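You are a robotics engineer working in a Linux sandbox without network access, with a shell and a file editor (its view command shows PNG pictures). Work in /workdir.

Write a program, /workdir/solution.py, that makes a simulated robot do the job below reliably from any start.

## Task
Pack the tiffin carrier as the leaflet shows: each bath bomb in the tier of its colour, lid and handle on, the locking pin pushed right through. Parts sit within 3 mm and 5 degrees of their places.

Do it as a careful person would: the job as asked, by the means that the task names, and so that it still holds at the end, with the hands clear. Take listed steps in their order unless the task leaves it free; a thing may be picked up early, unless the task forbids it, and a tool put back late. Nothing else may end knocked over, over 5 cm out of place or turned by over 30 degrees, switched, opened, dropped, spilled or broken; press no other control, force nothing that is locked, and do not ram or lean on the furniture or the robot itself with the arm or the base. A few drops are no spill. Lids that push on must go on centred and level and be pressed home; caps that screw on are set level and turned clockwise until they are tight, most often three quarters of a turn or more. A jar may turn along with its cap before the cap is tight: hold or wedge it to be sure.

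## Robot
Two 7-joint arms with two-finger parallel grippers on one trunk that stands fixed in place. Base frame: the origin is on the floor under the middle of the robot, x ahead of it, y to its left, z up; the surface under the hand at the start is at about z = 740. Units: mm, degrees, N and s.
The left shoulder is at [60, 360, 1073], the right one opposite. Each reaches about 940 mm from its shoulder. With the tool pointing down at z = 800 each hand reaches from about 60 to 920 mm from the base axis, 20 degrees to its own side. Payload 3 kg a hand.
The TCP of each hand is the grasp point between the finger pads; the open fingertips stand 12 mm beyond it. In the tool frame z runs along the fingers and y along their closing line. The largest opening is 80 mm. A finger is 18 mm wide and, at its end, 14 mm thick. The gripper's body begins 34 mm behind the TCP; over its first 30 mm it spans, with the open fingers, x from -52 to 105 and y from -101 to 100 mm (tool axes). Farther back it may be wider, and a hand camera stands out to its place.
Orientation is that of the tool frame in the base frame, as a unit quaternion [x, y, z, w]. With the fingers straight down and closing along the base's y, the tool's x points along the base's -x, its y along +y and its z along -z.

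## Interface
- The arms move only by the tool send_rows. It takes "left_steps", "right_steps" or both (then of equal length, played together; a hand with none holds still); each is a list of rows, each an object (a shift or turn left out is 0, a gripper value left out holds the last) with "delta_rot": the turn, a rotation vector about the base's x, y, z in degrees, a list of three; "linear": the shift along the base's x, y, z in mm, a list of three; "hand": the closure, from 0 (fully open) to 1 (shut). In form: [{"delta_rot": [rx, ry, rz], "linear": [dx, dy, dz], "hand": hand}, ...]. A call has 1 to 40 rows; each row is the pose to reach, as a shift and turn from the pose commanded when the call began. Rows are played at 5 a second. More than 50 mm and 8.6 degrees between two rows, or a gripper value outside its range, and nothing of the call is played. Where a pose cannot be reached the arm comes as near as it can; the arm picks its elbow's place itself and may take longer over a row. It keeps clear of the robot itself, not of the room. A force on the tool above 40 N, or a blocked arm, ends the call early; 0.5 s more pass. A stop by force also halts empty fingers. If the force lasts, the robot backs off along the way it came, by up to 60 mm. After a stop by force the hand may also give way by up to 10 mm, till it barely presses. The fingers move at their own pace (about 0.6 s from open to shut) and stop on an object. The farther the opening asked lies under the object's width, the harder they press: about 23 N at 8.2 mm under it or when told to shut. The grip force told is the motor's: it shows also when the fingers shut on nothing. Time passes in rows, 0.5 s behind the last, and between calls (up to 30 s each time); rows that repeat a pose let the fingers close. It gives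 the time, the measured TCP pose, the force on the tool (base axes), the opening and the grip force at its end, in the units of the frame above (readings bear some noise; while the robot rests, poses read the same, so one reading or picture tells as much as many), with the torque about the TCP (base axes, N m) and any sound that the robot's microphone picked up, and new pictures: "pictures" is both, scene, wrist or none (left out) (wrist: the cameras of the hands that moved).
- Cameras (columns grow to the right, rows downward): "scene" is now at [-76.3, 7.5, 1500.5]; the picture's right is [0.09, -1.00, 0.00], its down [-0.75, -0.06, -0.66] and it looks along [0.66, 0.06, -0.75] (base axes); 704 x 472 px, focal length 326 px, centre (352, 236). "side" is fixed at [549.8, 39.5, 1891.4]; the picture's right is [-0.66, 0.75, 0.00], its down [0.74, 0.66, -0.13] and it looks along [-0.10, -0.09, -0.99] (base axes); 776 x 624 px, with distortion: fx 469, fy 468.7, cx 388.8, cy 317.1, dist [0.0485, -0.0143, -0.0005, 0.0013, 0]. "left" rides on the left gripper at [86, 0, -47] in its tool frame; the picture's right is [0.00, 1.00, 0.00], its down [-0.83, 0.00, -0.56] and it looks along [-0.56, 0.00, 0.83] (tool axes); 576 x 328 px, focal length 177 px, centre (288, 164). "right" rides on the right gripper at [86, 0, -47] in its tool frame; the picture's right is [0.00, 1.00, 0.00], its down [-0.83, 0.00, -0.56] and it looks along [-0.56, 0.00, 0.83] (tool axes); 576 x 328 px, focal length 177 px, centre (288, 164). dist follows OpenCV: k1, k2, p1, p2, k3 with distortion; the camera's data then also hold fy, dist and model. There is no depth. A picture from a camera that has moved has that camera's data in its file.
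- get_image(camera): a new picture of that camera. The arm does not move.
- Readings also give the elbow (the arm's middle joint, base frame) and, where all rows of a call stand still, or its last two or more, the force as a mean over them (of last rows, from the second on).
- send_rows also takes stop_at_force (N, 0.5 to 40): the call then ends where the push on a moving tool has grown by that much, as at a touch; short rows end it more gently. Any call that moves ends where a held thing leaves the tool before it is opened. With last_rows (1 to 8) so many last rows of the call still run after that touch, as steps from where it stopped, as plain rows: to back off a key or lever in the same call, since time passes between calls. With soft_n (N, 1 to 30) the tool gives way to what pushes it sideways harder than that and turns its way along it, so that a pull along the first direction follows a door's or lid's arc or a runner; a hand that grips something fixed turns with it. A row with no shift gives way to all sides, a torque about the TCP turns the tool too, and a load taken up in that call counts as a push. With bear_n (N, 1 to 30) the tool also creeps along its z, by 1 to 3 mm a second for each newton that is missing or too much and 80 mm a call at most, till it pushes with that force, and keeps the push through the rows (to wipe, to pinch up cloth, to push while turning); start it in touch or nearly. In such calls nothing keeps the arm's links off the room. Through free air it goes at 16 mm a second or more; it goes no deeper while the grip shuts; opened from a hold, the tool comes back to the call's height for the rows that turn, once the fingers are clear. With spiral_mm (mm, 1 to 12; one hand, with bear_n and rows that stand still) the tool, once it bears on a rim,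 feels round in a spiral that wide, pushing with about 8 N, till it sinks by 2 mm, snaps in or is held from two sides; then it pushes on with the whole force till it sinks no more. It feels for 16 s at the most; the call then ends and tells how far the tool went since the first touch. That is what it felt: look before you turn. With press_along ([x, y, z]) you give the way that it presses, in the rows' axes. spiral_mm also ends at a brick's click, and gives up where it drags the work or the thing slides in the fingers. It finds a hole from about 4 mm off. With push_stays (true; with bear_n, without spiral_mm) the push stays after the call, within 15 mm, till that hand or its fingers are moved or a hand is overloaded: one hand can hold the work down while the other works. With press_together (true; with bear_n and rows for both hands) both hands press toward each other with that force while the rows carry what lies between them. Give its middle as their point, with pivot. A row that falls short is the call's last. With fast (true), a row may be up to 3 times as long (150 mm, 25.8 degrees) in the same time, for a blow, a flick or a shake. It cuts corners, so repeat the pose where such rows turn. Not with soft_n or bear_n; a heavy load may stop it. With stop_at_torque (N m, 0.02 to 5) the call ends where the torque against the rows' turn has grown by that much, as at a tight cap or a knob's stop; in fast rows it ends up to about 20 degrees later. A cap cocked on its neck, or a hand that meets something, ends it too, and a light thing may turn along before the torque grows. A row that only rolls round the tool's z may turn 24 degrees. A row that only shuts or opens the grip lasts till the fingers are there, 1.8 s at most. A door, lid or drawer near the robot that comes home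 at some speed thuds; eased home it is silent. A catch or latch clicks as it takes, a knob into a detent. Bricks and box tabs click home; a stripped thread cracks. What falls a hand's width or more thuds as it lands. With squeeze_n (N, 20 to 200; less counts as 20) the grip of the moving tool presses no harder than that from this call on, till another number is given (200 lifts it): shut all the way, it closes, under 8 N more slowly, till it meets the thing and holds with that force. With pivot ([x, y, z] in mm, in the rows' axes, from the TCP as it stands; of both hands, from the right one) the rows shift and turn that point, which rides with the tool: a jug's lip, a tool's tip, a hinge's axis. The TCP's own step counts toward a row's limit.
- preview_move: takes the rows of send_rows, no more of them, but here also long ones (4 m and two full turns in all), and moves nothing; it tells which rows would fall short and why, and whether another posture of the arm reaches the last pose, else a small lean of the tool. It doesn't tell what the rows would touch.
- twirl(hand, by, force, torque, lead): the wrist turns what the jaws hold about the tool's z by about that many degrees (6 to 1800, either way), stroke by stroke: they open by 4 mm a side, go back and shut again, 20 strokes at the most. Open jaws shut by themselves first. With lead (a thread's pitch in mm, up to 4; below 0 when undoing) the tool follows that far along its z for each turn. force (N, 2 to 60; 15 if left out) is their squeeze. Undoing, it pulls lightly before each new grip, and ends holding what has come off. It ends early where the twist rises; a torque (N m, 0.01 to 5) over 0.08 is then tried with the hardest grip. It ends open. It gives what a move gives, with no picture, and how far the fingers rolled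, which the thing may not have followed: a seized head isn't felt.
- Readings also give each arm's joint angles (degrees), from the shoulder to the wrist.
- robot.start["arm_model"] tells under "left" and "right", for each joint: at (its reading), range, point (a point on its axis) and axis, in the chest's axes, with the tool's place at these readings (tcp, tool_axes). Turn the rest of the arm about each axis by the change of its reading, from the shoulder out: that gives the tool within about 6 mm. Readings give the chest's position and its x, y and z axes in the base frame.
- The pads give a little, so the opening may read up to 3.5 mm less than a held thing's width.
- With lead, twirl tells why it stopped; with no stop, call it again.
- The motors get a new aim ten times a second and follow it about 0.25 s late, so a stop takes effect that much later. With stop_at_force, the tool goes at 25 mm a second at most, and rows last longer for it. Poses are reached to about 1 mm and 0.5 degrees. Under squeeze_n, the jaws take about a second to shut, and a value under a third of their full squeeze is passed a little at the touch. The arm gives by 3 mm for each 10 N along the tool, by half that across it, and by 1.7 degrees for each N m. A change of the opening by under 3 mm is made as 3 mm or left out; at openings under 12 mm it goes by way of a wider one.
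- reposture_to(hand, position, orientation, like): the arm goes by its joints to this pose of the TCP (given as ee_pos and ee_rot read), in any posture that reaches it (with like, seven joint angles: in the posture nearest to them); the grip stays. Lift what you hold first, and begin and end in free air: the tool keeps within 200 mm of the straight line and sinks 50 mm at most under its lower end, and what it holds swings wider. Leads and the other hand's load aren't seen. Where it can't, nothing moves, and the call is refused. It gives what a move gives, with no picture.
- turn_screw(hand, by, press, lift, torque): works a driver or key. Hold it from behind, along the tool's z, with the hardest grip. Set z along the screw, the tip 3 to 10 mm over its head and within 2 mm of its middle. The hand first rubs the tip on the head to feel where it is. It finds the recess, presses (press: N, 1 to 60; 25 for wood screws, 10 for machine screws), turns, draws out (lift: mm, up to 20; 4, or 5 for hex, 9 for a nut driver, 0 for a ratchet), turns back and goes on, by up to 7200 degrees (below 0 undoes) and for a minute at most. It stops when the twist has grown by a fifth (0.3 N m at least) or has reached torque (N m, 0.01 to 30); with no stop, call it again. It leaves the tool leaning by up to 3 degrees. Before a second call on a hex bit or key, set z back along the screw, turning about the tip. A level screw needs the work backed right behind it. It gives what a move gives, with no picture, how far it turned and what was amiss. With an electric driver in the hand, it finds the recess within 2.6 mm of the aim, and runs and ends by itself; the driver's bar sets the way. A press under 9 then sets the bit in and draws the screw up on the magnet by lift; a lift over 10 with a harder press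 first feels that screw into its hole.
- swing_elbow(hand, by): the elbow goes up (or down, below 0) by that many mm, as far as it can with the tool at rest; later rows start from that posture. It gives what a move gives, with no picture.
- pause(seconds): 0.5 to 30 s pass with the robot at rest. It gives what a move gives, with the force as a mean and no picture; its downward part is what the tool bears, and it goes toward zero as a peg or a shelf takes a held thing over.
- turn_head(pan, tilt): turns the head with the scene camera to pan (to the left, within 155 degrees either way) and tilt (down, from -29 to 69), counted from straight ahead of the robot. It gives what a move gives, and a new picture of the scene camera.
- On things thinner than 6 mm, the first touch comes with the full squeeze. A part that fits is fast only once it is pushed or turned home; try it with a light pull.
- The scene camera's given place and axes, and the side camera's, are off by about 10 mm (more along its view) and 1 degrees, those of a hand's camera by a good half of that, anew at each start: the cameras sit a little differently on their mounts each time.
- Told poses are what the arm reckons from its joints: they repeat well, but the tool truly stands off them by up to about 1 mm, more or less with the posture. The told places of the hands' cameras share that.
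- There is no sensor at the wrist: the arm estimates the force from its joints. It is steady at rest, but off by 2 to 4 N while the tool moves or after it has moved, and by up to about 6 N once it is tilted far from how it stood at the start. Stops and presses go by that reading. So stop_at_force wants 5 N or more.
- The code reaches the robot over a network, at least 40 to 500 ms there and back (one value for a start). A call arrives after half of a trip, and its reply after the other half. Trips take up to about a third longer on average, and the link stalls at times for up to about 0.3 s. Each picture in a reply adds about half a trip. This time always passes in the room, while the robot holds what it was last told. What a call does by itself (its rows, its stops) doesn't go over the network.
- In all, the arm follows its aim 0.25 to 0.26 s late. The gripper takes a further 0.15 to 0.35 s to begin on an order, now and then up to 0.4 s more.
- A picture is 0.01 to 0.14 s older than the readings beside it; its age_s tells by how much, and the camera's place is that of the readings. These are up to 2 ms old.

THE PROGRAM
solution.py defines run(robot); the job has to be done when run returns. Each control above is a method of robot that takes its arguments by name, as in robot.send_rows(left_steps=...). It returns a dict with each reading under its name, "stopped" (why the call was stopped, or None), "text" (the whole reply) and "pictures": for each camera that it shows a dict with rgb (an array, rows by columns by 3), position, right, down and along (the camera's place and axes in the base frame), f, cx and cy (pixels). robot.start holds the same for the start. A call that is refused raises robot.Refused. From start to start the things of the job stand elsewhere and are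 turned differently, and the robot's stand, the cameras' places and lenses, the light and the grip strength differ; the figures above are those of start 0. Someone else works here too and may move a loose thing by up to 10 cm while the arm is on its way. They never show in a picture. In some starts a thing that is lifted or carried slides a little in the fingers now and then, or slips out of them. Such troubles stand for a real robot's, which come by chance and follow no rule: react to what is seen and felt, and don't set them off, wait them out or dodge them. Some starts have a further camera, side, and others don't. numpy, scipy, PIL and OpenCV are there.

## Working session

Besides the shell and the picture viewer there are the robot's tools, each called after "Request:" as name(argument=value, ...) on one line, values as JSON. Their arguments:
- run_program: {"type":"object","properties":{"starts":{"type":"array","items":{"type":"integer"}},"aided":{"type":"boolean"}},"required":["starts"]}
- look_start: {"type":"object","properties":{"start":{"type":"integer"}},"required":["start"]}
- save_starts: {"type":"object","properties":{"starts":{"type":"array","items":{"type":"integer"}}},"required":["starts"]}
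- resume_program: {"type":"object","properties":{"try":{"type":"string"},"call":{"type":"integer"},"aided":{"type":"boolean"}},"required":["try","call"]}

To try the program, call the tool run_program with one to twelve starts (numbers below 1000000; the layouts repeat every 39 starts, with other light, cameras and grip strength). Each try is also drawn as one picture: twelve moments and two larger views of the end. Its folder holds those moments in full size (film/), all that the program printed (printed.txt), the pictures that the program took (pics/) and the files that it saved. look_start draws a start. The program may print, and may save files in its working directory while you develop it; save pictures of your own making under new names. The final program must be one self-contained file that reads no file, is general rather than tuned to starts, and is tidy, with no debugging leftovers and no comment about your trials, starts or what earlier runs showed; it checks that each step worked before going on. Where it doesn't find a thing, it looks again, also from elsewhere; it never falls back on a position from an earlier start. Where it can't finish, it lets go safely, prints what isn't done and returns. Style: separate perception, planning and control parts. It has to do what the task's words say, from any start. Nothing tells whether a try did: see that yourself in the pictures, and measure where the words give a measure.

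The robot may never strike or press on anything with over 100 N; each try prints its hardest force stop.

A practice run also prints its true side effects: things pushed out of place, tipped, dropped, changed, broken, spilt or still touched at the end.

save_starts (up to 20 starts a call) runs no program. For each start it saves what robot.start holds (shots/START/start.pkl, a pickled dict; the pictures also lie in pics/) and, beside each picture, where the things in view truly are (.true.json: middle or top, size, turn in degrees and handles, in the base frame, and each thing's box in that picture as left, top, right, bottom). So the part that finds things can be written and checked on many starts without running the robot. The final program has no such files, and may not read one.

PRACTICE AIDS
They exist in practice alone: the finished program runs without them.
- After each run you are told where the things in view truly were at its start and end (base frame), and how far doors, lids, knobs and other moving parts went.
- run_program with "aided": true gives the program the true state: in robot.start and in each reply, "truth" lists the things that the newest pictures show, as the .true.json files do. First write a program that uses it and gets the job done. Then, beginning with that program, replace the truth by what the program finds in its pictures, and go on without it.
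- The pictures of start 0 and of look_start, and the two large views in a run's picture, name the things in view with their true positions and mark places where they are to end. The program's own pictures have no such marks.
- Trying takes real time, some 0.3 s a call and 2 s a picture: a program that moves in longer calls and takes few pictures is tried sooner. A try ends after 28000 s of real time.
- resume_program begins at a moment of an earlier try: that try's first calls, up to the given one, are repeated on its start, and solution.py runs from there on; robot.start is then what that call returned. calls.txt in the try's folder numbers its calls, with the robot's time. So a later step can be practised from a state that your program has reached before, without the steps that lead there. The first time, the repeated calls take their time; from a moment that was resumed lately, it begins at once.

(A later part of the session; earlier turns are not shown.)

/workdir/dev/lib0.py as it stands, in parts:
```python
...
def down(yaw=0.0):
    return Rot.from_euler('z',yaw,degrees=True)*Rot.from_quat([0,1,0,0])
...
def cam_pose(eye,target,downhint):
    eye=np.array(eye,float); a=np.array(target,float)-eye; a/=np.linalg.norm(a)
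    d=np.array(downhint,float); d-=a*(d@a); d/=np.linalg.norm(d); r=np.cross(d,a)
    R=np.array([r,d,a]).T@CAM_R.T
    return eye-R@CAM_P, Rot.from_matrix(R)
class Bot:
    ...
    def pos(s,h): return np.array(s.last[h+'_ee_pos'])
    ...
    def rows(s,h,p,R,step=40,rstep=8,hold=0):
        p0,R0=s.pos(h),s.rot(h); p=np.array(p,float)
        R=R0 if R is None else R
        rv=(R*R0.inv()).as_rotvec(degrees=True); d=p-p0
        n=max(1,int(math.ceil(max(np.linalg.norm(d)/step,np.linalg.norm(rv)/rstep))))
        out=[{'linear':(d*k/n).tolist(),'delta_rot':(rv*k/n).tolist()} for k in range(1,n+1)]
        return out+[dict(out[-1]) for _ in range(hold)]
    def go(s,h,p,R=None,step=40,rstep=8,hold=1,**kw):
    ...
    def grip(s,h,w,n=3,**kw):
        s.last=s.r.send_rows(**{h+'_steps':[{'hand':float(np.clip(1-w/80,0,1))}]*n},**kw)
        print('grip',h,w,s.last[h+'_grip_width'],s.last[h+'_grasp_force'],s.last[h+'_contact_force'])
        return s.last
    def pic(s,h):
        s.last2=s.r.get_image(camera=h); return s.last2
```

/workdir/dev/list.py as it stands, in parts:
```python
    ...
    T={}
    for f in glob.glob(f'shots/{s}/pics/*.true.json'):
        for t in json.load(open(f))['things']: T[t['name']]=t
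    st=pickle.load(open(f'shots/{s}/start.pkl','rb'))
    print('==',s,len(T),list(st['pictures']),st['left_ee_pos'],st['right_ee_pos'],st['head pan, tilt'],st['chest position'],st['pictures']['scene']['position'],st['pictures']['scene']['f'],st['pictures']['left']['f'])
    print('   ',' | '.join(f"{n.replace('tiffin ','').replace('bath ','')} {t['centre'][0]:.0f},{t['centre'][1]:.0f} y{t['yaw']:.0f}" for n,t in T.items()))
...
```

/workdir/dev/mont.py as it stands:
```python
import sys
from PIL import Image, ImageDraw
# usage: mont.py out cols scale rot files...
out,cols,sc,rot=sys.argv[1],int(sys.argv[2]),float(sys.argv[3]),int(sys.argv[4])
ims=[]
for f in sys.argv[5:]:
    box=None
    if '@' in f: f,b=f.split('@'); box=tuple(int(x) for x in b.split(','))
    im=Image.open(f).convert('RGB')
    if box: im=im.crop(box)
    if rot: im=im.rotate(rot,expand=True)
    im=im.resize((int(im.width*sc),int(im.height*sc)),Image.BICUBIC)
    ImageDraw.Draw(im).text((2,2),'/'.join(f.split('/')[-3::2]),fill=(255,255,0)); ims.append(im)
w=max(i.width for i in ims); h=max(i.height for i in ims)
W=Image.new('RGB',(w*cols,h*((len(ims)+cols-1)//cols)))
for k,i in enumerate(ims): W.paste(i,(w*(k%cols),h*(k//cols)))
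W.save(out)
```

View /workdir/dev/a.png

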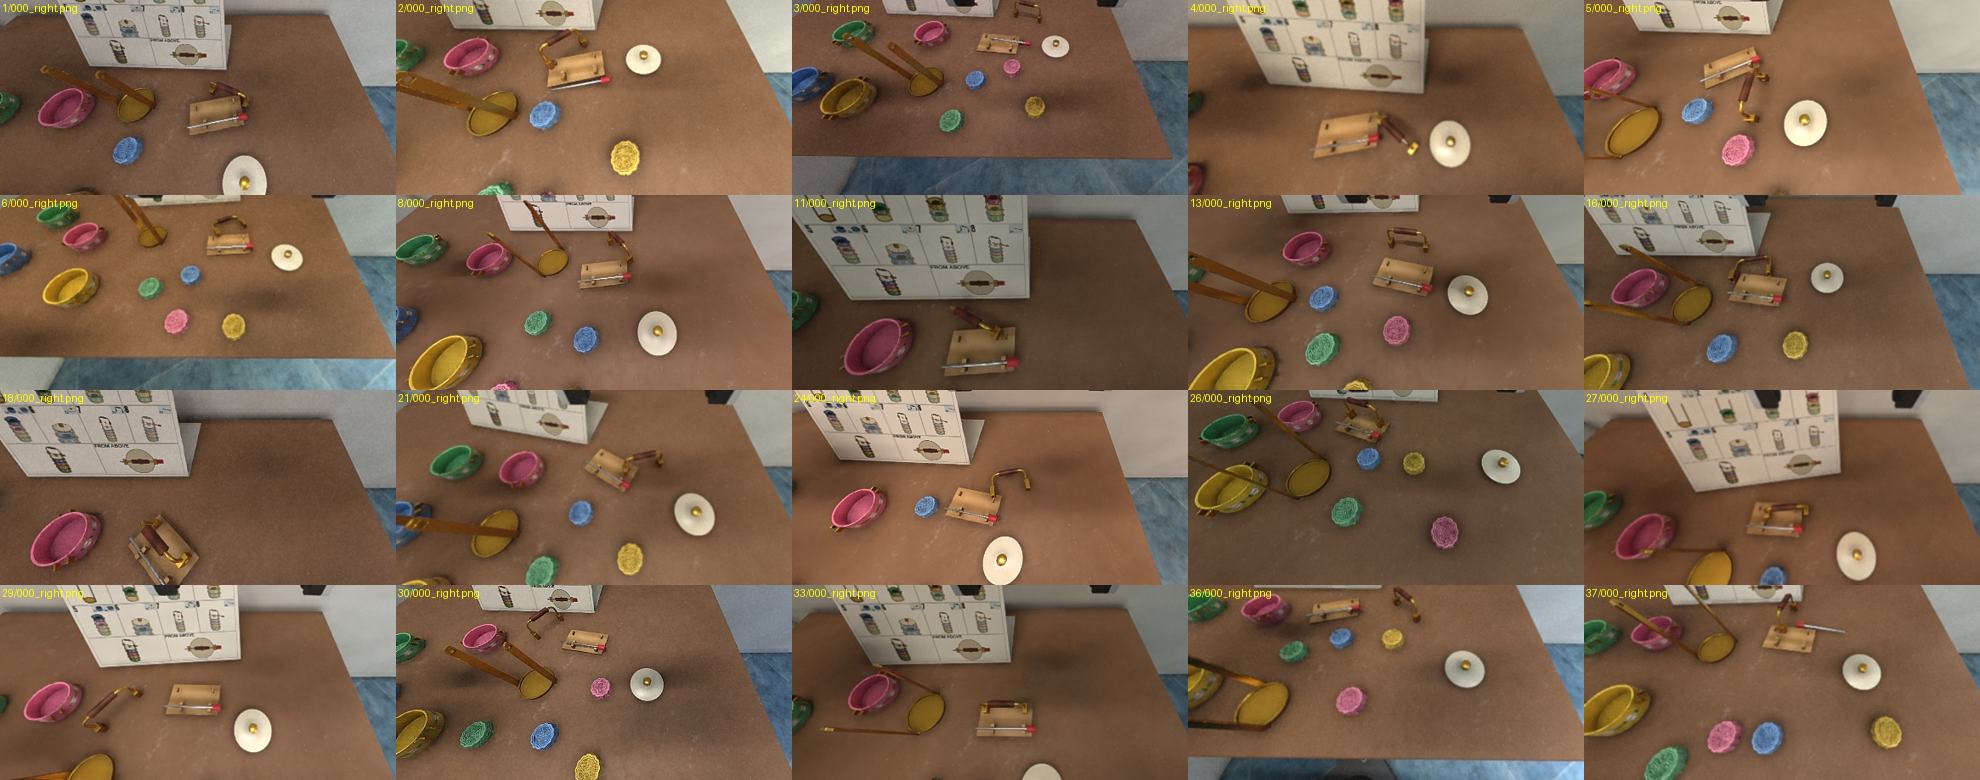

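```bash
cd /workdir; cat runs/004_start0/pics/003_left.json; echo; cat > dev/ba0.py <<'E'
import json,glob,sys,numpy as np,cv2,pickle
from PIL import Image
from scipy.spatial.transform import Rotation as Rot
from scipy.optimize import least_squares
def load(f):
    j=json.load(open(f.replace('.png','.json'))); R=np.array([j['right'],j['down'],j['along']]).T
    u,s,vt=np.linalg.svd(R); R=u@vt
    return dict(rgb=np.array(Image.open(f).convert('RGB')),p=np.array(j['position']),R=R,f=j['f'],cx=j['cx'],cy=j['cy'],name=f)
def pose(v,c):
    return v['p']+v['R']@c[:3], v['R']@Rot.from_rotvec(c[3:6],degrees=True).as_matrix()
def proj(v,c,P):
    p,R=pose(v,c); q=(P-p)@R; f=v['f']*(1+(c[6] if len(c)>6 else 0))
    return q[...,:2]/q[...,2:]*f+[v['cx']-.5,v['cy']-.5]
def ray(v,c,uv):
    p,R=pose(v,c); uv=np.asarray(uv,float); f=v['f']*(1+(c[6] if len(c)>6 else 0))
    d=np.concatenate([(uv-[v['cx']-.5,v['cy']-.5])/f,np.ones(uv.shape[:-1]+(1,))],-1)@R.T
    return p,d/np.linalg.norm(d,axis=-1,keepdims=True)
def rect(v,c,O,A,B,w,h,interp=cv2.INTER_CUBIC):
    jj,ii=np.meshgrid(np.arange(w),np.arange(h)); P=np.array(O)+jj[...,None]*np.array(A)+ii[...,None]*np.array(B)
    uv=proj(v,c,P).astype(np.float32); p,R=pose(v,c); ok=((P-p)@R[:,2]>5)&(uv[...,0]>2)&(uv[...,0]<573)&(uv[...,1]>2)&(uv[...,1]<325)
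    return cv2.remap(v['rgb'],uv[...,0],uv[...,1],interp)*ok[...,None].astype(np.uint8),ok,uv
if __name__=='__main__':
  out={}
  for h,ids,ctr in(('left',[3,4,6,7,9,10,12],(560,300)),('right',[49,51,52,53,55,56,58],(480,-120))):
    V=[load(f'runs/004_start0/pics/{i:03d}_{h}.png') for i in ids]; c=np.zeros(6)
    for it in range(3):
        O=np.array([ctr[0]-250,ctr[1]-300,740.]); G=[]
        for v in V:
            im,ok,uv=rect(v,c,O,[1,0,0],[0,1,0],500,600); g=np.log(im.astype(np.float32).sum(2)+10)
            ok&=uv[...,1]<205
            g=cv2.GaussianBlur(g,(0,0),1.2)-cv2.GaussianBlur(g,(0,0),4)
            tab=(im[...,0]>im[...,1]*1.15)&(im[...,1]>im[...,2]*1.08)&(im[...,1]<im[...,2]*1.7)&ok&(abs(g)<0.08)
            G.append((g,cv2.erode(tab.astype(np.uint8),np.ones((33,33)))>0))
        M=[]
        for a in range(len(V)):
          for b in range(a+1,len(V)):
            ga,gb=G[a][0],G[b][0]; m=(G[a][1]&G[b][1]).astype(np.uint8); S=12 if it==0 else 4
            m[:30]=0;m[-30:]=0;m[:,:30]=0;m[:,-30:]=0
            pts=cv2.goodFeaturesToTrack(ga,60,0.01,14,mask=m,blockSize=9)
            if pts is None: continue
            for x,y in pts[:,0].astype(int):
                r=cv2.matchTemplate(gb[y-12-S:y+13+S,x-12-S:x+13+S],ga[y-12:y+13,x-12:x+13],cv2.TM_CCOEFF_NORMED)
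                _,mx,_,(j,i)=cv2.minMaxLoc(r)
                if mx<0.7 or min(i,j)==0 or max(i,j)==2*S: continue
                dx=.5*(r[i,j-1]-r[i,j+1])/(r[i,j-1]-2*mx+r[i,j+1]); dy=.5*(r[i-1,j]-r[i+1,j])/(r[i-1,j]-2*mx+r[i+1,j])
                M.append((a,b,*proj(V[a],c,O+[x,y,0]),*proj(V[b],c,O+[x+j-S+dx,y+i-S+dy,0])))
        M=np.array(M)
        def res(x):
            P=np.zeros((len(M),2,2))
            for k,v in enumerate(V):
                for s in(0,1):
                    m=M[:,s]==k; p,d=ray(v,x[:6],M[m,2+2*s:4+2*s]); P[m,s]=(p+d*((x[6]-p[2])/d[:,2:]))[:,:2]
            return (P[:,0]-P[:,1]).ravel()
        r=least_squares(res,np.r_[c,740],loss='soft_l1',f_scale=.3); c=r.x[:6]
        print(h,len(M),r.x.round(2),np.median(abs(r.fun)).round(2),np.sqrt(np.diag(np.linalg.inv(r.jac.T@r.jac))).round(2))
    out[h]=c
  pickle.dump(out,open('dev/cal0.pkl','wb'))
E
python3 dev/ba0.py
```

```text
{"position": [430.7, 299.2, 985.6], "right": [-0.0035, 1.0, 0.0019], "down": [0.8647, 0.0022, 0.5024], "along": [0.5024, 0.0034, -0.8647], "f": 176.7, "cx": 288.0, "cy": 164.0, "age_s": 0.089}
left 226 [-4.8400e+00  1.1100e+00 -7.6800e+00 -3.6000e-01 -2.4000e-01  5.5000e-01
  7.4085e+02] 0.26 [0.53 0.42 1.52 0.08 0.1  0.08 0.23]
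left 261 [-4.780e+00  1.300e+00 -7.950e+00 -3.400e-01 -2.500e-01  5.300e-01
  7.409e+02] 0.23 [0.47 0.39 1.45 0.07 0.08 0.08 0.21]
left 263 [-4.7500e+00  1.2600e+00 -7.6700e+00 -3.4000e-01 -2.6000e-01  5.4000e-01
  7.4086e+02] 0.23 [0.43 0.39 1.39 0.07 0.08 0.08 0.21]
right 39 [ 3.3600e+00  3.8800e+00 -5.8000e+00 -2.6000e-01 -4.4000e-01  3.5000e-01
  7.4014e+02] 0.26 [1.67 1.   5.2  0.16 0.32 0.41 0.63]
right 44 [ 3.0700e+00  3.8600e+00 -6.3900e+00 -2.6000e-01 -4.0000e-01  3.8000e-01
  7.3998e+02] 0.2 [1.19 0.76 5.11 0.14 0.22 0.34 0.57]
right 48 [ 3.0600e+00  3.8200e+00 -6.5800e+00 -2.7000e-01 -3.9000e-01  3.7000e-01
  7.4003e+02] 0.19 [1.09 0.72 4.96 0.14 0.2  0.32 0.51]
```

```bash
cd /workdir; cat > dev/chroma.py <<'E'
import sys,numpy as np,cv2
from PIL import Image
fs=sys.argv[1:]; rows=[]
for f in fs:
    im=np.array(Image.open(f).convert('RGB')).astype(np.float32)[:230]
    L=np.log(cv2.GaussianBlur(im,(0,0),0.8)+4); a=L[...,0]-L[...,1]; b=L[...,1]-L[...,2]
    m=(a>0.15)&(a<0.6)&(b>0.08)&(b<0.55); a0,b0=np.median(a[m]),np.median(b[m]); print(f,round(a0,2),round(b0,2))
    g=lambda x:np.repeat(np.clip(128+x*200,0,255)[...,None],3,2)
    rows.append(np.hstack([im,g(a-a0),g(b-b0)]))
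Image.fromarray(np.vstack(rows).astype(np.uint8)).save('dev/a.png')
E
python3 dev/chroma.py shots/4/pics/000_right.png shots/11/pics/000_right.png shots/30/pics/000_right.png runs/003_start0/pics/017_right.png runs/003_start0/pics/011_left.png
```

```text
shots/4/pics/000_right.png 0.34 0.38
shots/11/pics/000_right.png 0.29 0.33
shots/30/pics/000_right.png 0.28 0.27
runs/003_start0/pics/017_right.png 0.25 0.28
runs/003_start0/pics/011_left.png 0.41 0.37
```

View /workdir/dev/a.png

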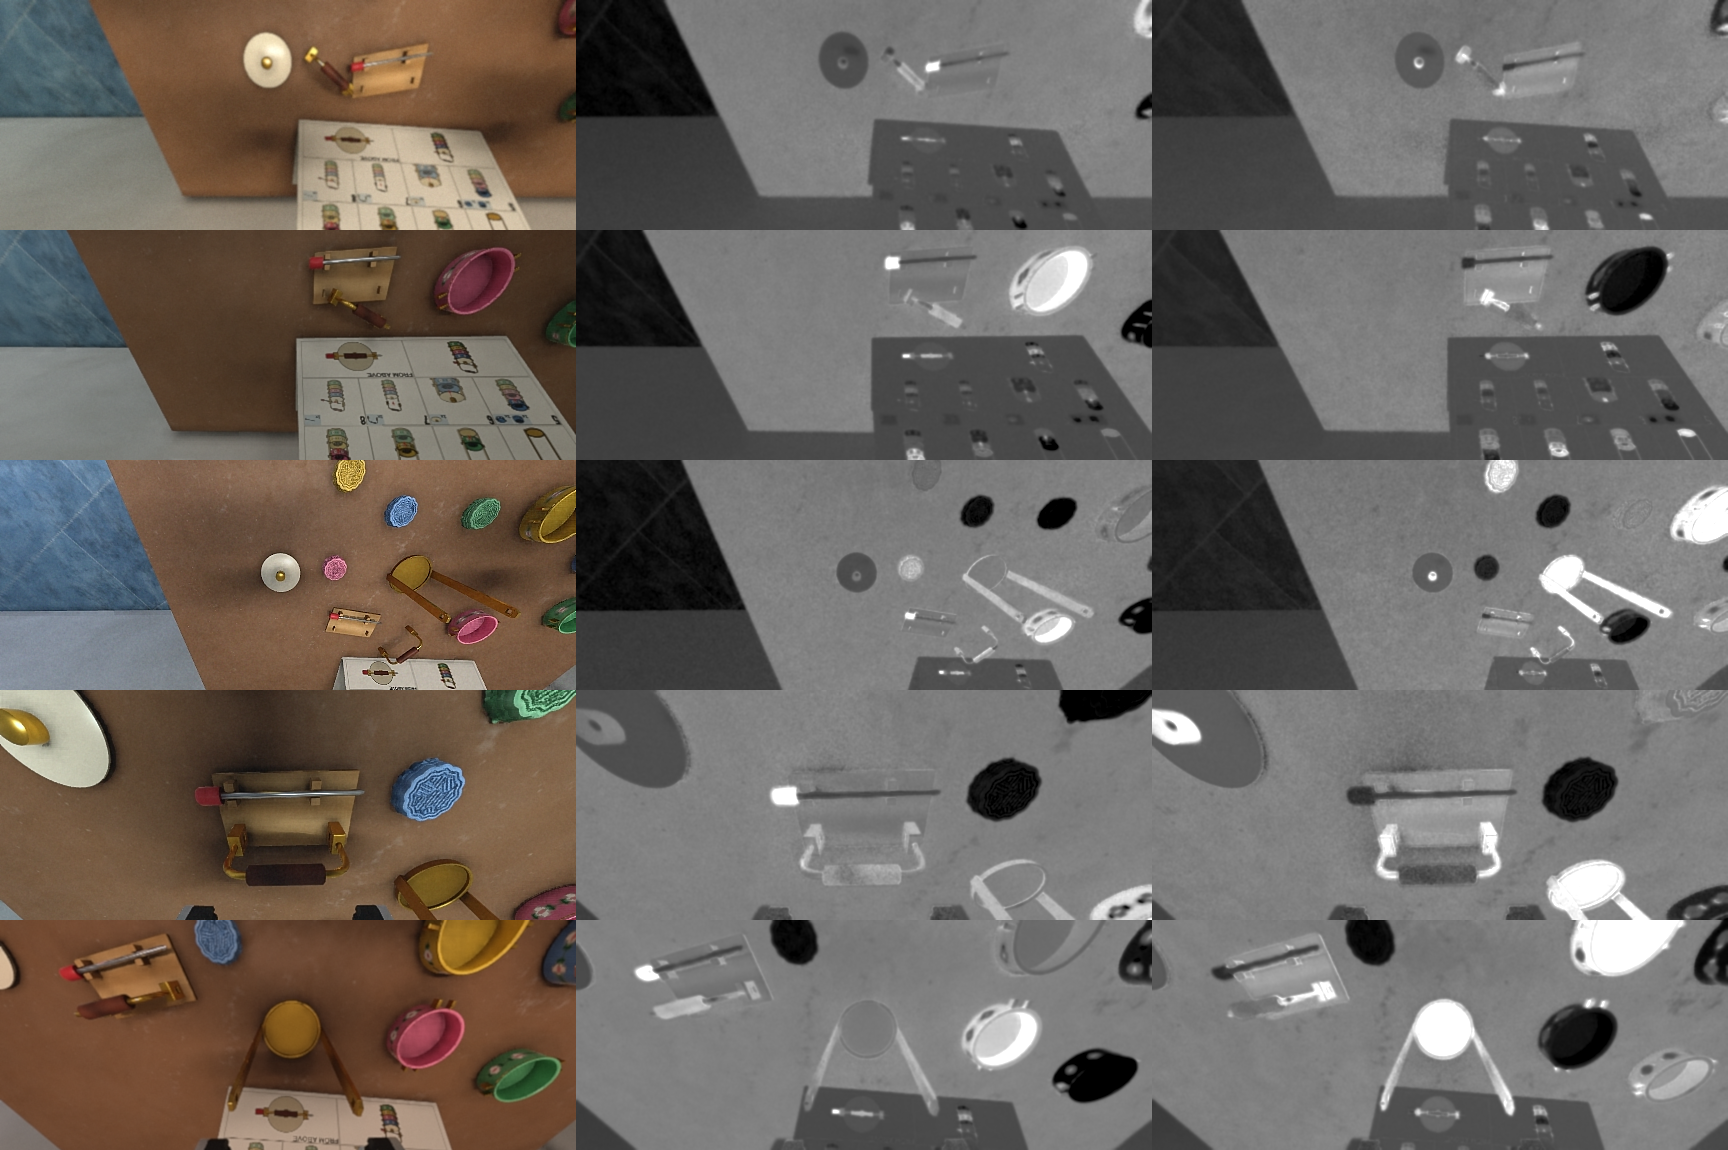

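```bash
cd /workdir; cat > dev/rv.py <<'E'
import sys; sys.path.insert(0,'dev')
from ba0 import *
from PIL import ImageDraw
CAL={'left':np.array([-4.9,1.26,-7.0,-.34,-.26,.54]),'right':np.array([3.06,3.82,-6.5,-.27,-.39,.37])}
def grid(f,O,A,B,ur,vr,s,gain=1.0,step=5):
    v=load(f); c=CAL['left' if 'left' in f else 'right']; A=np.array(A,float);B=np.array(B,float)
    w,h=int((ur[1]-ur[0])*s),int((vr[1]-vr[0])*s)
    im,_,_=rect(v,c,np.array(O)+A*ur[0]+B*vr[1],A/s,-B/s,w,h)
    im=Image.fromarray((255*np.clip(im/255.*gain,0,1)**.8).astype(np.uint8)); d=ImageDraw.Draw(im)
    for u in range(int(np.ceil(ur[0]/step))*step,int(ur[1])+1,step):
        d.text(((u-ur[0])*s+2,0),str(u),fill=(0,255,255))
        for t in range(int(np.ceil(vr[0]/step))*step,int(vr[1])+1,step):
            x,y=(u-ur[0])*s,(vr[1]-t)*s; d.line([x-2,y,x+2,y],fill=(0,255,255)); d.line([x,y-2,x,y+2],fill=(0,255,255)); d.text((0,y),str(t),fill=(0,255,255))
    return im
def sheet(ims,cols,out='dev/a.png'):
    rows=[ims[i:i+cols] for i in range(0,len(ims),cols)]
    W=Image.new('RGB',(max(sum(i.width+4 for i in r) for r in rows),sum(max(i.height for i in r)+4 for r in rows))); y=0
    for r in rows:
        x=0
        for i in r: W.paste(i,(x,y)); x+=i.width+4
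        y+=max(i.height for i in r)+4
    W.save(out)
def ax(a): return np.array([np.cos(np.radians(a)),np.sin(np.radians(a)),0]),np.array([-np.sin(np.radians(a)),np.cos(np.radians(a)),0])
Z=np.array([0,0,1.])
E
python3 - <<'E'
import sys; sys.path.insert(0,'dev')
from rv import *
P='runs/004_start0/pics/'
X,Y=ax(86); F=np.array([644,48,740.])
ims=[grid(P+'036_left.png',F+49.5*X,Y,Z,(-12,12),(162,192),14,1.3),grid(P+'040_left.png',F-6*Y*-1,X,Z,(38,58),(162,192),14,1.3)]
X,Y=ax(-79); H=np.array([593,-155,748.])
ims+=[grid(P+'062_right.png',H+53*X,Y,Z,(-16,16),(-4,28),14,2.2),grid(P+'062_right.png',np.array([552,-167,763])+69.5*X,Y,Z,(-12,12),(-12,12),14,2.2)]
X,Y=ax(-100); T=np.array([525,249,740.])
ims+=[grid(P+'016_left.png',T+38*Z,X,Y,(-60,0),(-15,15),10,1),grid(P+'025_left.png',T,X,Z,(-62,-22),(-3,42),10,2),grid(P+'021_left.png',T-54*X,Y,Z,(-20,20),(5,42),10,2.5)]
sheet(ims,4)
E
```

```text
(no output)
```

View /workdir/dev/a.png

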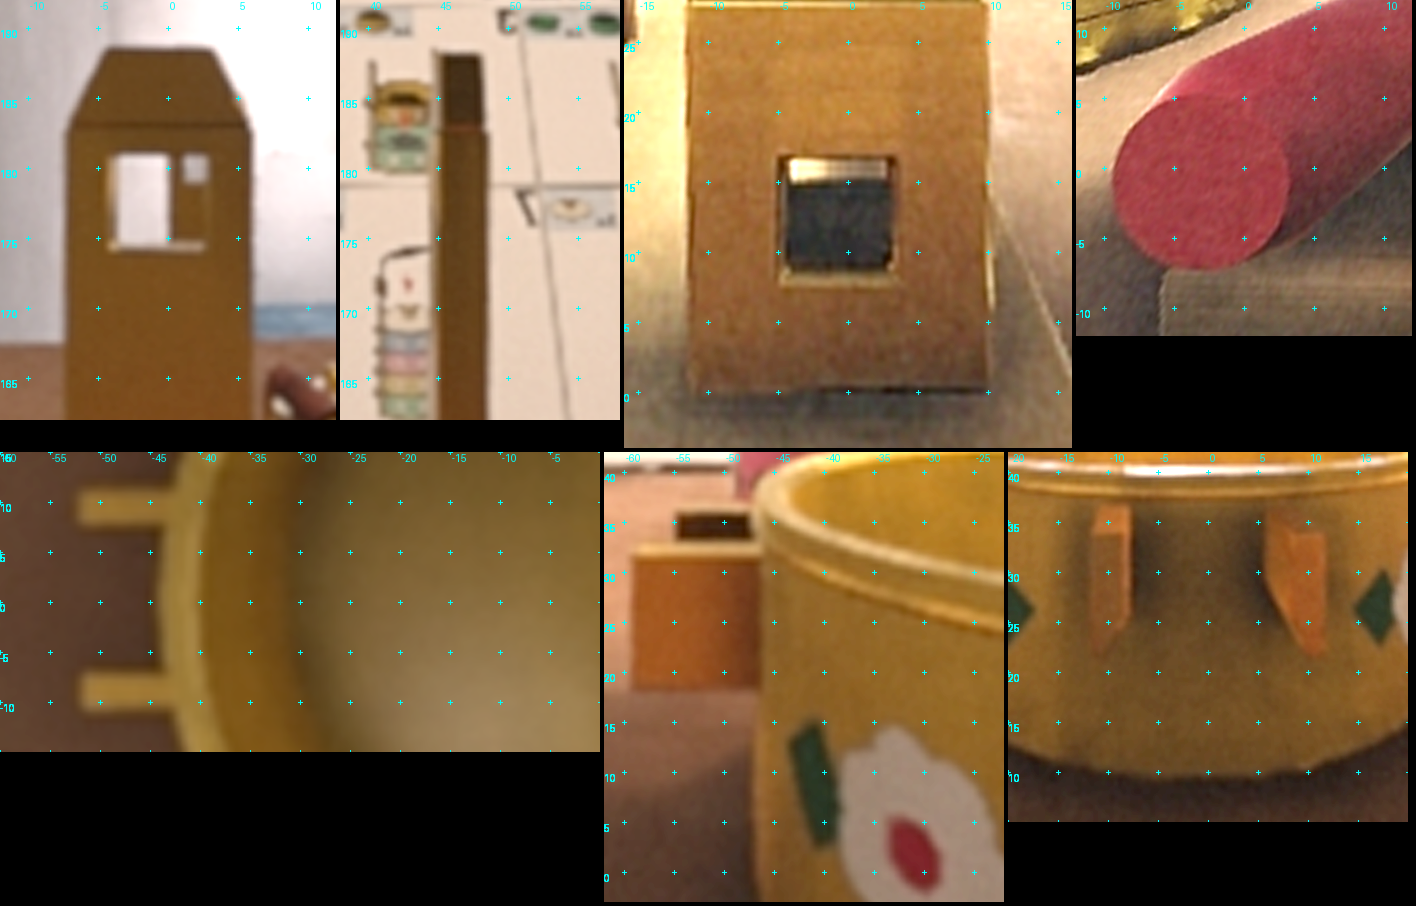

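```bash
cd /workdir; cat > dev/colstat.py <<'E'
import sys; sys.path.insert(0,'dev')
from ba0 import *
def chroma(im):
    L=np.log(cv2.GaussianBlur(im.astype(np.float32),(0,0),0.7)+4); return np.dstack([L[...,0]-L[...,1],L[...,1]-L[...,2],L.mean(2)])
for h in('left','right'):
    o=[]
    for f in sorted(glob.glob(f'runs/004_start0/pics/*_{h}.png')):
        C=chroma(load(f)['rgb'][:200]); a,b=C[...,0],C[...,1]; m=(a>0.15)&(a<0.6)&(b>0.08)&(b<0.55)
        fg=chroma(load(f)['rgb'])[262:270,155:165].reshape(-1,3).mean(0)
        o.append((np.median(a[m]),np.median(b[m]),np.median(C[...,2][m]),*fg))
    print(h,np.round(np.mean(o,0),2),np.round(np.std(o,0),3))
S={}
for s in range(39):
  for h in('left','right','scene'):
    f=f'shots/{s}/pics/000_{h}.png'; v=load(f); C=chroma(v['rgb']); H,W=C.shape[:2]
    T={t['name']:t for t in json.load(open(f.replace('.png','.true.json')))['things']}
    a,b=C[...,0],C[...,1]; m=(a>0.15)&(a<0.6)&(b>0.08)&(b<0.55)
    if h=='scene': m[:150]=0; m[330:]=0; m[:,:200]=0; m[:,550:]=0
    t0=np.median(C[m],0); S.setdefault('table',[]).append(t0)
    for n,t in T.items():
        x0,y0,x1,y1=t['box']
        if x0<3 or y0<3 or x1>W-3 or y1>(200 if h!='scene' else H): continue
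        P=(C[y0:y1+1,x0:x1+1]-t0).reshape(-1,3); d=np.hypot(P[:,0],P[:,1])
        if 'bomb' in n or 'tier' in n or 'lid' in n: S.setdefault(n,[]).append(np.median(P[d>np.percentile(d,50)],0))
        if 'frame' in n and (P[:,1]>0.4).sum()>30: S.setdefault(n,[]).append(np.median(P[P[:,1]>0.4],0))
        if 'pin' in n: S.setdefault('head',[]).append(np.median(P[np.argsort(-P[:,0])[:8]],0))
for n,v in S.items(): v=np.array(v); print(f'{n:18s}',len(v),np.median(v,0).round(2),np.percentile(v,3,0).round(2),np.percentile(v,97,0).round(2))
E
python3 dev/colstat.py
```

```text
left [0.41 0.36 4.15 0.18 0.16 4.52] [0.012 0.025 0.349 0.067 0.224 0.265]
right [ 0.24  0.26  4.25 -0.03  0.03  4.54] [0.007 0.025 0.333 0.019 0.025 0.183]Traceback (most recent call last):
  File "/workdir/dev/colstat.py", line 21, in <module>
    x0,y0,x1,y1=t['box']
                ~^^^^^^^
KeyError: 'box'
```

```bash
cd /workdir; sed -i "s/x0,y0,x1,y1=t\['box'\]/x0,y0,x1,y1=t.get('box',[0,0,0,0])/" dev/colstat.py; python3 dev/colstat.py
```

```text
left [0.41 0.36 4.15 0.18 0.16 4.52] [0.012 0.025 0.349 0.067 0.224 0.265]
right [ 0.24  0.26  4.25 -0.03  0.03  4.54] [0.007 0.025 0.333 0.019 0.025 0.183]
table              117 [0.3  0.32 4.5 ] [0.25 0.23 4.23] [0.37 0.39 4.69]
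tiffin frame       64 [-0.02  0.69 -0.12] [-0.05  0.61 -0.52] [0.17 0.73 0.22]
green tier         79 [-0.91  0.13 -0.24] [-0.97  0.1  -0.44] [-0.85  0.17 -0.1 ]
pink tier          101 [ 0.44 -0.54 -0.06] [ 0.36 -0.58 -0.44] [ 0.53 -0.48  0.13]
head               271 [ 0.75 -0.49 -0.21] [ 0.32 -0.67 -0.71] [ 0.95 -0.24  0.26]
blue bath bomb     89 [-0.58 -0.56  0.31] [-0.59 -0.59  0.17] [-0.54 -0.54  0.45]
green bath bomb    62 [-0.71  0.    0.24] [-0.74 -0.02 -0.02] [-0.68  0.03  0.36]
yellow tier        58 [-0.06  0.82 -0.1 ] [-0.11  0.31 -0.55] [0.02 0.92 0.18]
yellow bath bomb   68 [-0.11  0.49  0.3 ] [-0.12  0.45  0.01] [-0.09  0.54  0.41]
pink bath bomb     62 [ 0.25 -0.46  0.41] [ 0.23 -0.48  0.24] [ 0.27 -0.44  0.53]
tiffin lid         90 [-0.25 -0.18  0.78] [-0.29 -0.21  0.52] [-0.24 -0.15  0.93]
blue tier          51 [-0.72 -0.66 -0.03] [-0.77 -0.71 -0.21] [-0.67 -0.62  0.11]
```

```bash
cd /workdir; cat > dev/e3.py <<'E'
def run(robot):
    b=Bot(robot)
    def look(h,tg,az,el,dist):
        a=np.array([math.cos(math.radians(az))*math.cos(math.radians(el)),math.sin(math.radians(az))*math.cos(math.radians(el)),-math.sin(math.radians(el))])
        dn=np.array([math.cos(math.radians(az))*math.sin(math.radians(el)),math.sin(math.radians(az))*math.sin(math.radians(el)),math.cos(math.radians(el))])
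        p,R=cam_pose(np.array(tg)-a*dist,tg,dn)
        r=b.go(h,p,R,hold=2,pictures='wrist',step=25); print(tg,az,el,dist,np.round(p),r[h+'_joint angles'],r['right_ee_pos'],r['right_ee_rot'])
    b.go('left',[480,350,1050],down())
    b.go('right',[480,-150,1000],down())
    look('left',[480,-150,1050],-90,10,330)
    b.go('right',[480,-150,1000],down(90))
    b.pic('left')
    b.go('right',[480,-150,1000],down(180))
    b.pic('left')
    look('left',[480,-150,1000],-90,-5,250)
    b.go('right',[480,-150,1000],down(0))
    b.pic('left')
    # the handle
    b.go('right',[593,-155,900],down(101))
    b.grip('right',40)
    b.go('right',[593,-155,816],down(101),step=15,pictures='wrist')
    b.grip('right',0,pictures='wrist')
    b.go('right',[593,-155,860],step=8,pictures='wrist'); print(b.last['right_contact_force'])
    b.go('right',[593,-155,1000],pictures='wrist')
    b.go('right',[480,-150,1050],down(0))
    look('left',[480,-150,1020],-90,-5,200)
    look('left',[480,-150,1000],-90,-10,160)
    R=Rot.from_euler('x',60,degrees=True)*down(0)
    b.go('left',b.pos('left')+[0,100,0])
    b.go('right',[480,-150,1000],R)
    look('left',[480+48,-150+59,1000-34],-90,-10,120)
    look('left',[480+48,-150+59,1000-34],-90,-20,60)
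    look('left',[480+48,-150+59,1000-34],-100,-20,50)
E
cat dev/lib0.py dev/e3.py > solution.py
```

```text
(no output)
```

Request:
run_program(starts=[0], aided=true)

```text
start 0: the program ran to its end; ended at 41 s after 24 calls; force stops 0; side effects: none; picture: runs/005_start0/film.png
truly, at the start (base frame, mm): tiffin frame middle [644.0, 48.0, 834.0], turned 86.0 degrees; green tier middle [724.0, 439.0, 759.0], turned -61.0 degrees; green bath bomb middle [449.0, -9.0, 751.0], turned -10.0 degrees; yellow tier middle [525.0, 249.0, 759.0], turned -100.0 degrees; yellow bath bomb middle [452.0, -192.0, 751.0], turned 158.0 degrees; pink tier middle [652.0, 247.0, 759.0], turned 175.0 degrees; pink bath bomb middle [386.0, -90.0, 751.0], turned -137.0 degrees; blue tier middle [539.0, 418.0, 759.0], turned -142.0 degrees; blue bath bomb middle [531.0, -39.0, 751.0], turned -112.0 degrees; tiffin lid middle [536.0, -355.0, 755.0], turned 97.0 degrees; tiffin handle middle [593.0, -155.0, 786.0], turned -79.0 degrees; locking pin middle [552.0, -167.0, 763.0], turned -79.0 degrees; handle rest middle [574.0, -159.0, 752.0], turned -79.0 degrees; leaflet middle [869.0, 126.0, 873.0], turned -97.0 degrees
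truly, at the end (base frame, mm): tiffin frame middle [644.0, 48.0, 834.0], turned 86.0 degrees; green tier middle [724.0, 439.0, 759.0], turned -61.0 degrees; green bath bomb middle [449.0, -9.0, 751.0], turned -10.0 degrees; yellow tier middle [525.0, 249.0, 759.0], turned -100.0 degrees; yellow bath bomb middle [452.0, -192.0, 751.0], turned 158.0 degrees; pink tier middle [652.0, 247.0, 759.0], turned 175.0 degrees; pink bath bomb middle [386.0, -90.0, 751.0], turned -137.0 degrees; blue tier middle [539.0, 418.0, 759.0], turned -142.0 degrees; blue bath bomb middle [531.0, -39.0, 751.0], turned -112.0 degrees; tiffin lid middle [536.0, -355.0, 755.0], turned 97.0 degrees; tiffin handle middle [593.0, -155.0, 786.0], turned -79.0 degrees; locking pin middle [552.0, -167.0, 763.0], turned -79.0 degrees; handle rest middle [574.0, -159.0, 752.0], turned -79.0 degrees
[480, -150, 1050] -90 10 330 [ 480.   81. 1136.] [45.6, -19.2, -20.7, 137.0, 47.3, 49.4, -93.5] [479.9, -150.7, 1000.2] [0.0, 1.0, 0.0, 0.0]
[480, -150, 1000] -90 -5 250 [ 480.   16. 1030.] [52.9, -2.7, -24.3, 137.8, 85.3, 49.4, -126.2] [479.9, -149.8, 1000.2] [1.0, 0.0, -0.002, -0.002]
go right [ 480 -150 1000] -> [ 478.4 -148.2  999.3] None
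go right [ 593 -155  900] -> [ 478.1 -147.4  999.7] None
grip right 40 40.0 0.0 [0.0, 1.8, 0.9]
go right [ 593 -155  816] -> [ 477.5 -147.2  999.8] None
grip right 0 0.0 18.3 [0.3, 2.7, 0.2]
go right [ 593 -155  860] -> [ 481.2 -146.6  993.4] None
[-1.3, 0.8, 0.7]
go right [ 593 -155 1000] -> [ 484.9 -145.8  994. ] None
go right [ 480 -150 1050] -> [ 484.2 -145.8  995. ] None
[480, -150, 1020] -90 -5 200 [ 480.  -34. 1055.] [55.2, -1.1, -20.7, 132.9, 86.5, 45.8, -121.2] [484.2, -145.7, 995.0] [0.595, 0.804, -0.004, 0.002]
go left [ 480.   -70.6 1031.3] -> [ 481.2  -68.5 1030.7] None
[480, -150, 1000] -90 -10 160 [ 480.  -71. 1031.] [55.4, 5.5, -19.3, 130.0, 99.0, 49.2, -129.9] [484.7, -146.9, 995.4] [0.591, 0.806, 0.0, -0.001]
go left [ 481.2   31.5 1030.7] -> [ 480.4   29.1 1030.9] None
go right [ 480 -150 1000] -> [ 482.9 -144.3  995.3] None
[528, -91, 966] -90 -10 120 [ 528.  -51. 1004.] [55.0, 13.3, -24.9, 124.6, 97.6, 55.9, -131.1] [483.3, -144.8, 995.0] [0.592, 0.806, -0.001, 0.0]
[528, -91, 966] -90 -20 60 [ 528. -101. 1017.] [53.9, 17.6, -21.5, 120.5, 108.9, 61.6, -135.8] [483.6, -145.6, 996.4] [0.592, 0.806, 0.004, -0.006]
go left [ 524.6 -110.5 1020.6] -> [ 523.4 -110.7 1018.8] None
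[528, -91, 966] -100 -20 50 [ 525. -110. 1021.] [52.0, 20.9, -21.4, 115.8, 100.7, 69.8, -133.2] [484.6, -145.3, 997.7] [0.595, 0.803, 0.006, -0.009]
```

```bash
cd /workdir; P=runs/005_start0/pics; ls $P/*.png | xargs -n1 basename | tr '\n' ' '; L=($(ls $P/*_left.png)); python3 dev/mont.py dev/a.png 3 1.15 180 ${L[@]:1:6}
```

```text
000_left.png 000_right.png 000_scene.png 000_side.png 003_left.png 006_left.png 009_left.png 010_left.png 013_left.png 016_right.png 017_right.png 019_right.png 020_right.png 022_left.png 023_left.png 027_left.png 028_left.png 030_left.png 
```

View /workdir/dev/a.png

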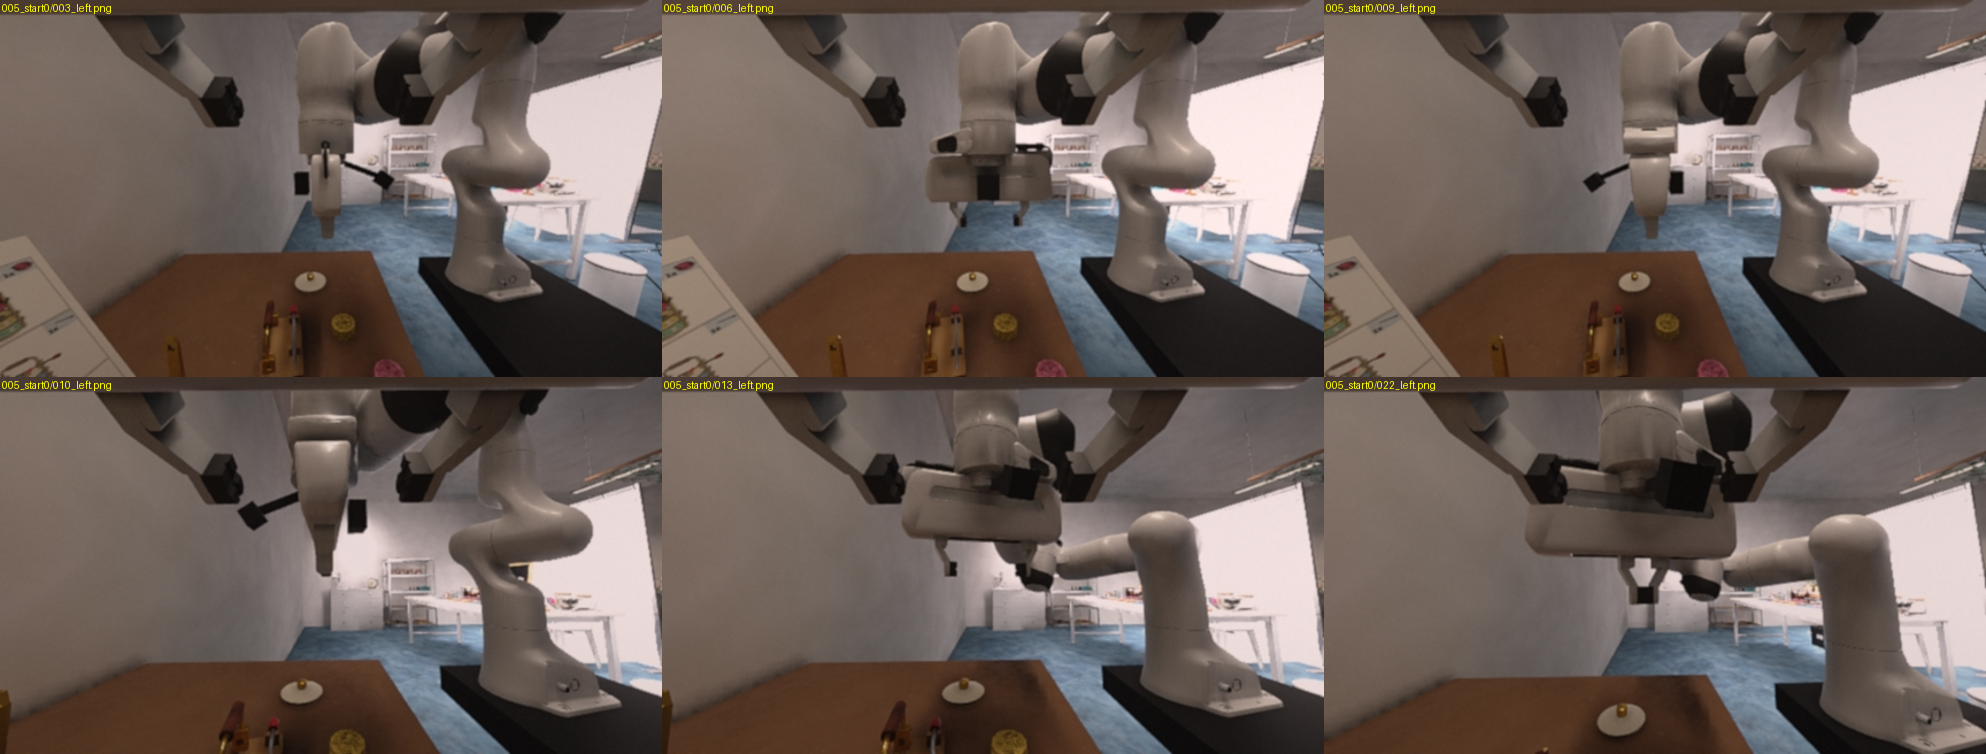

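```bash
cd /workdir; python3 - <<'E'
import sys; sys.path.insert(0,'dev')
from rv import *
P='runs/005_start0/pics/'
O=np.array([479.9,-149.8,1000.2])
ims=[grid(P+'010_left.png',O,[1,0,0],Z,(-70,115),(-20,190),3.2,1.5,10),grid(P+'009_left.png',O,[1,0,0],Z,(-70,115),(-20,290),3.2,1.5,10),grid(P+'006_left.png',O,[-1,0,0],Z,(-115,115),(-20,290),3.2,1.5,10)]
sheet(ims,3)
E
```

```text
(no output)
```

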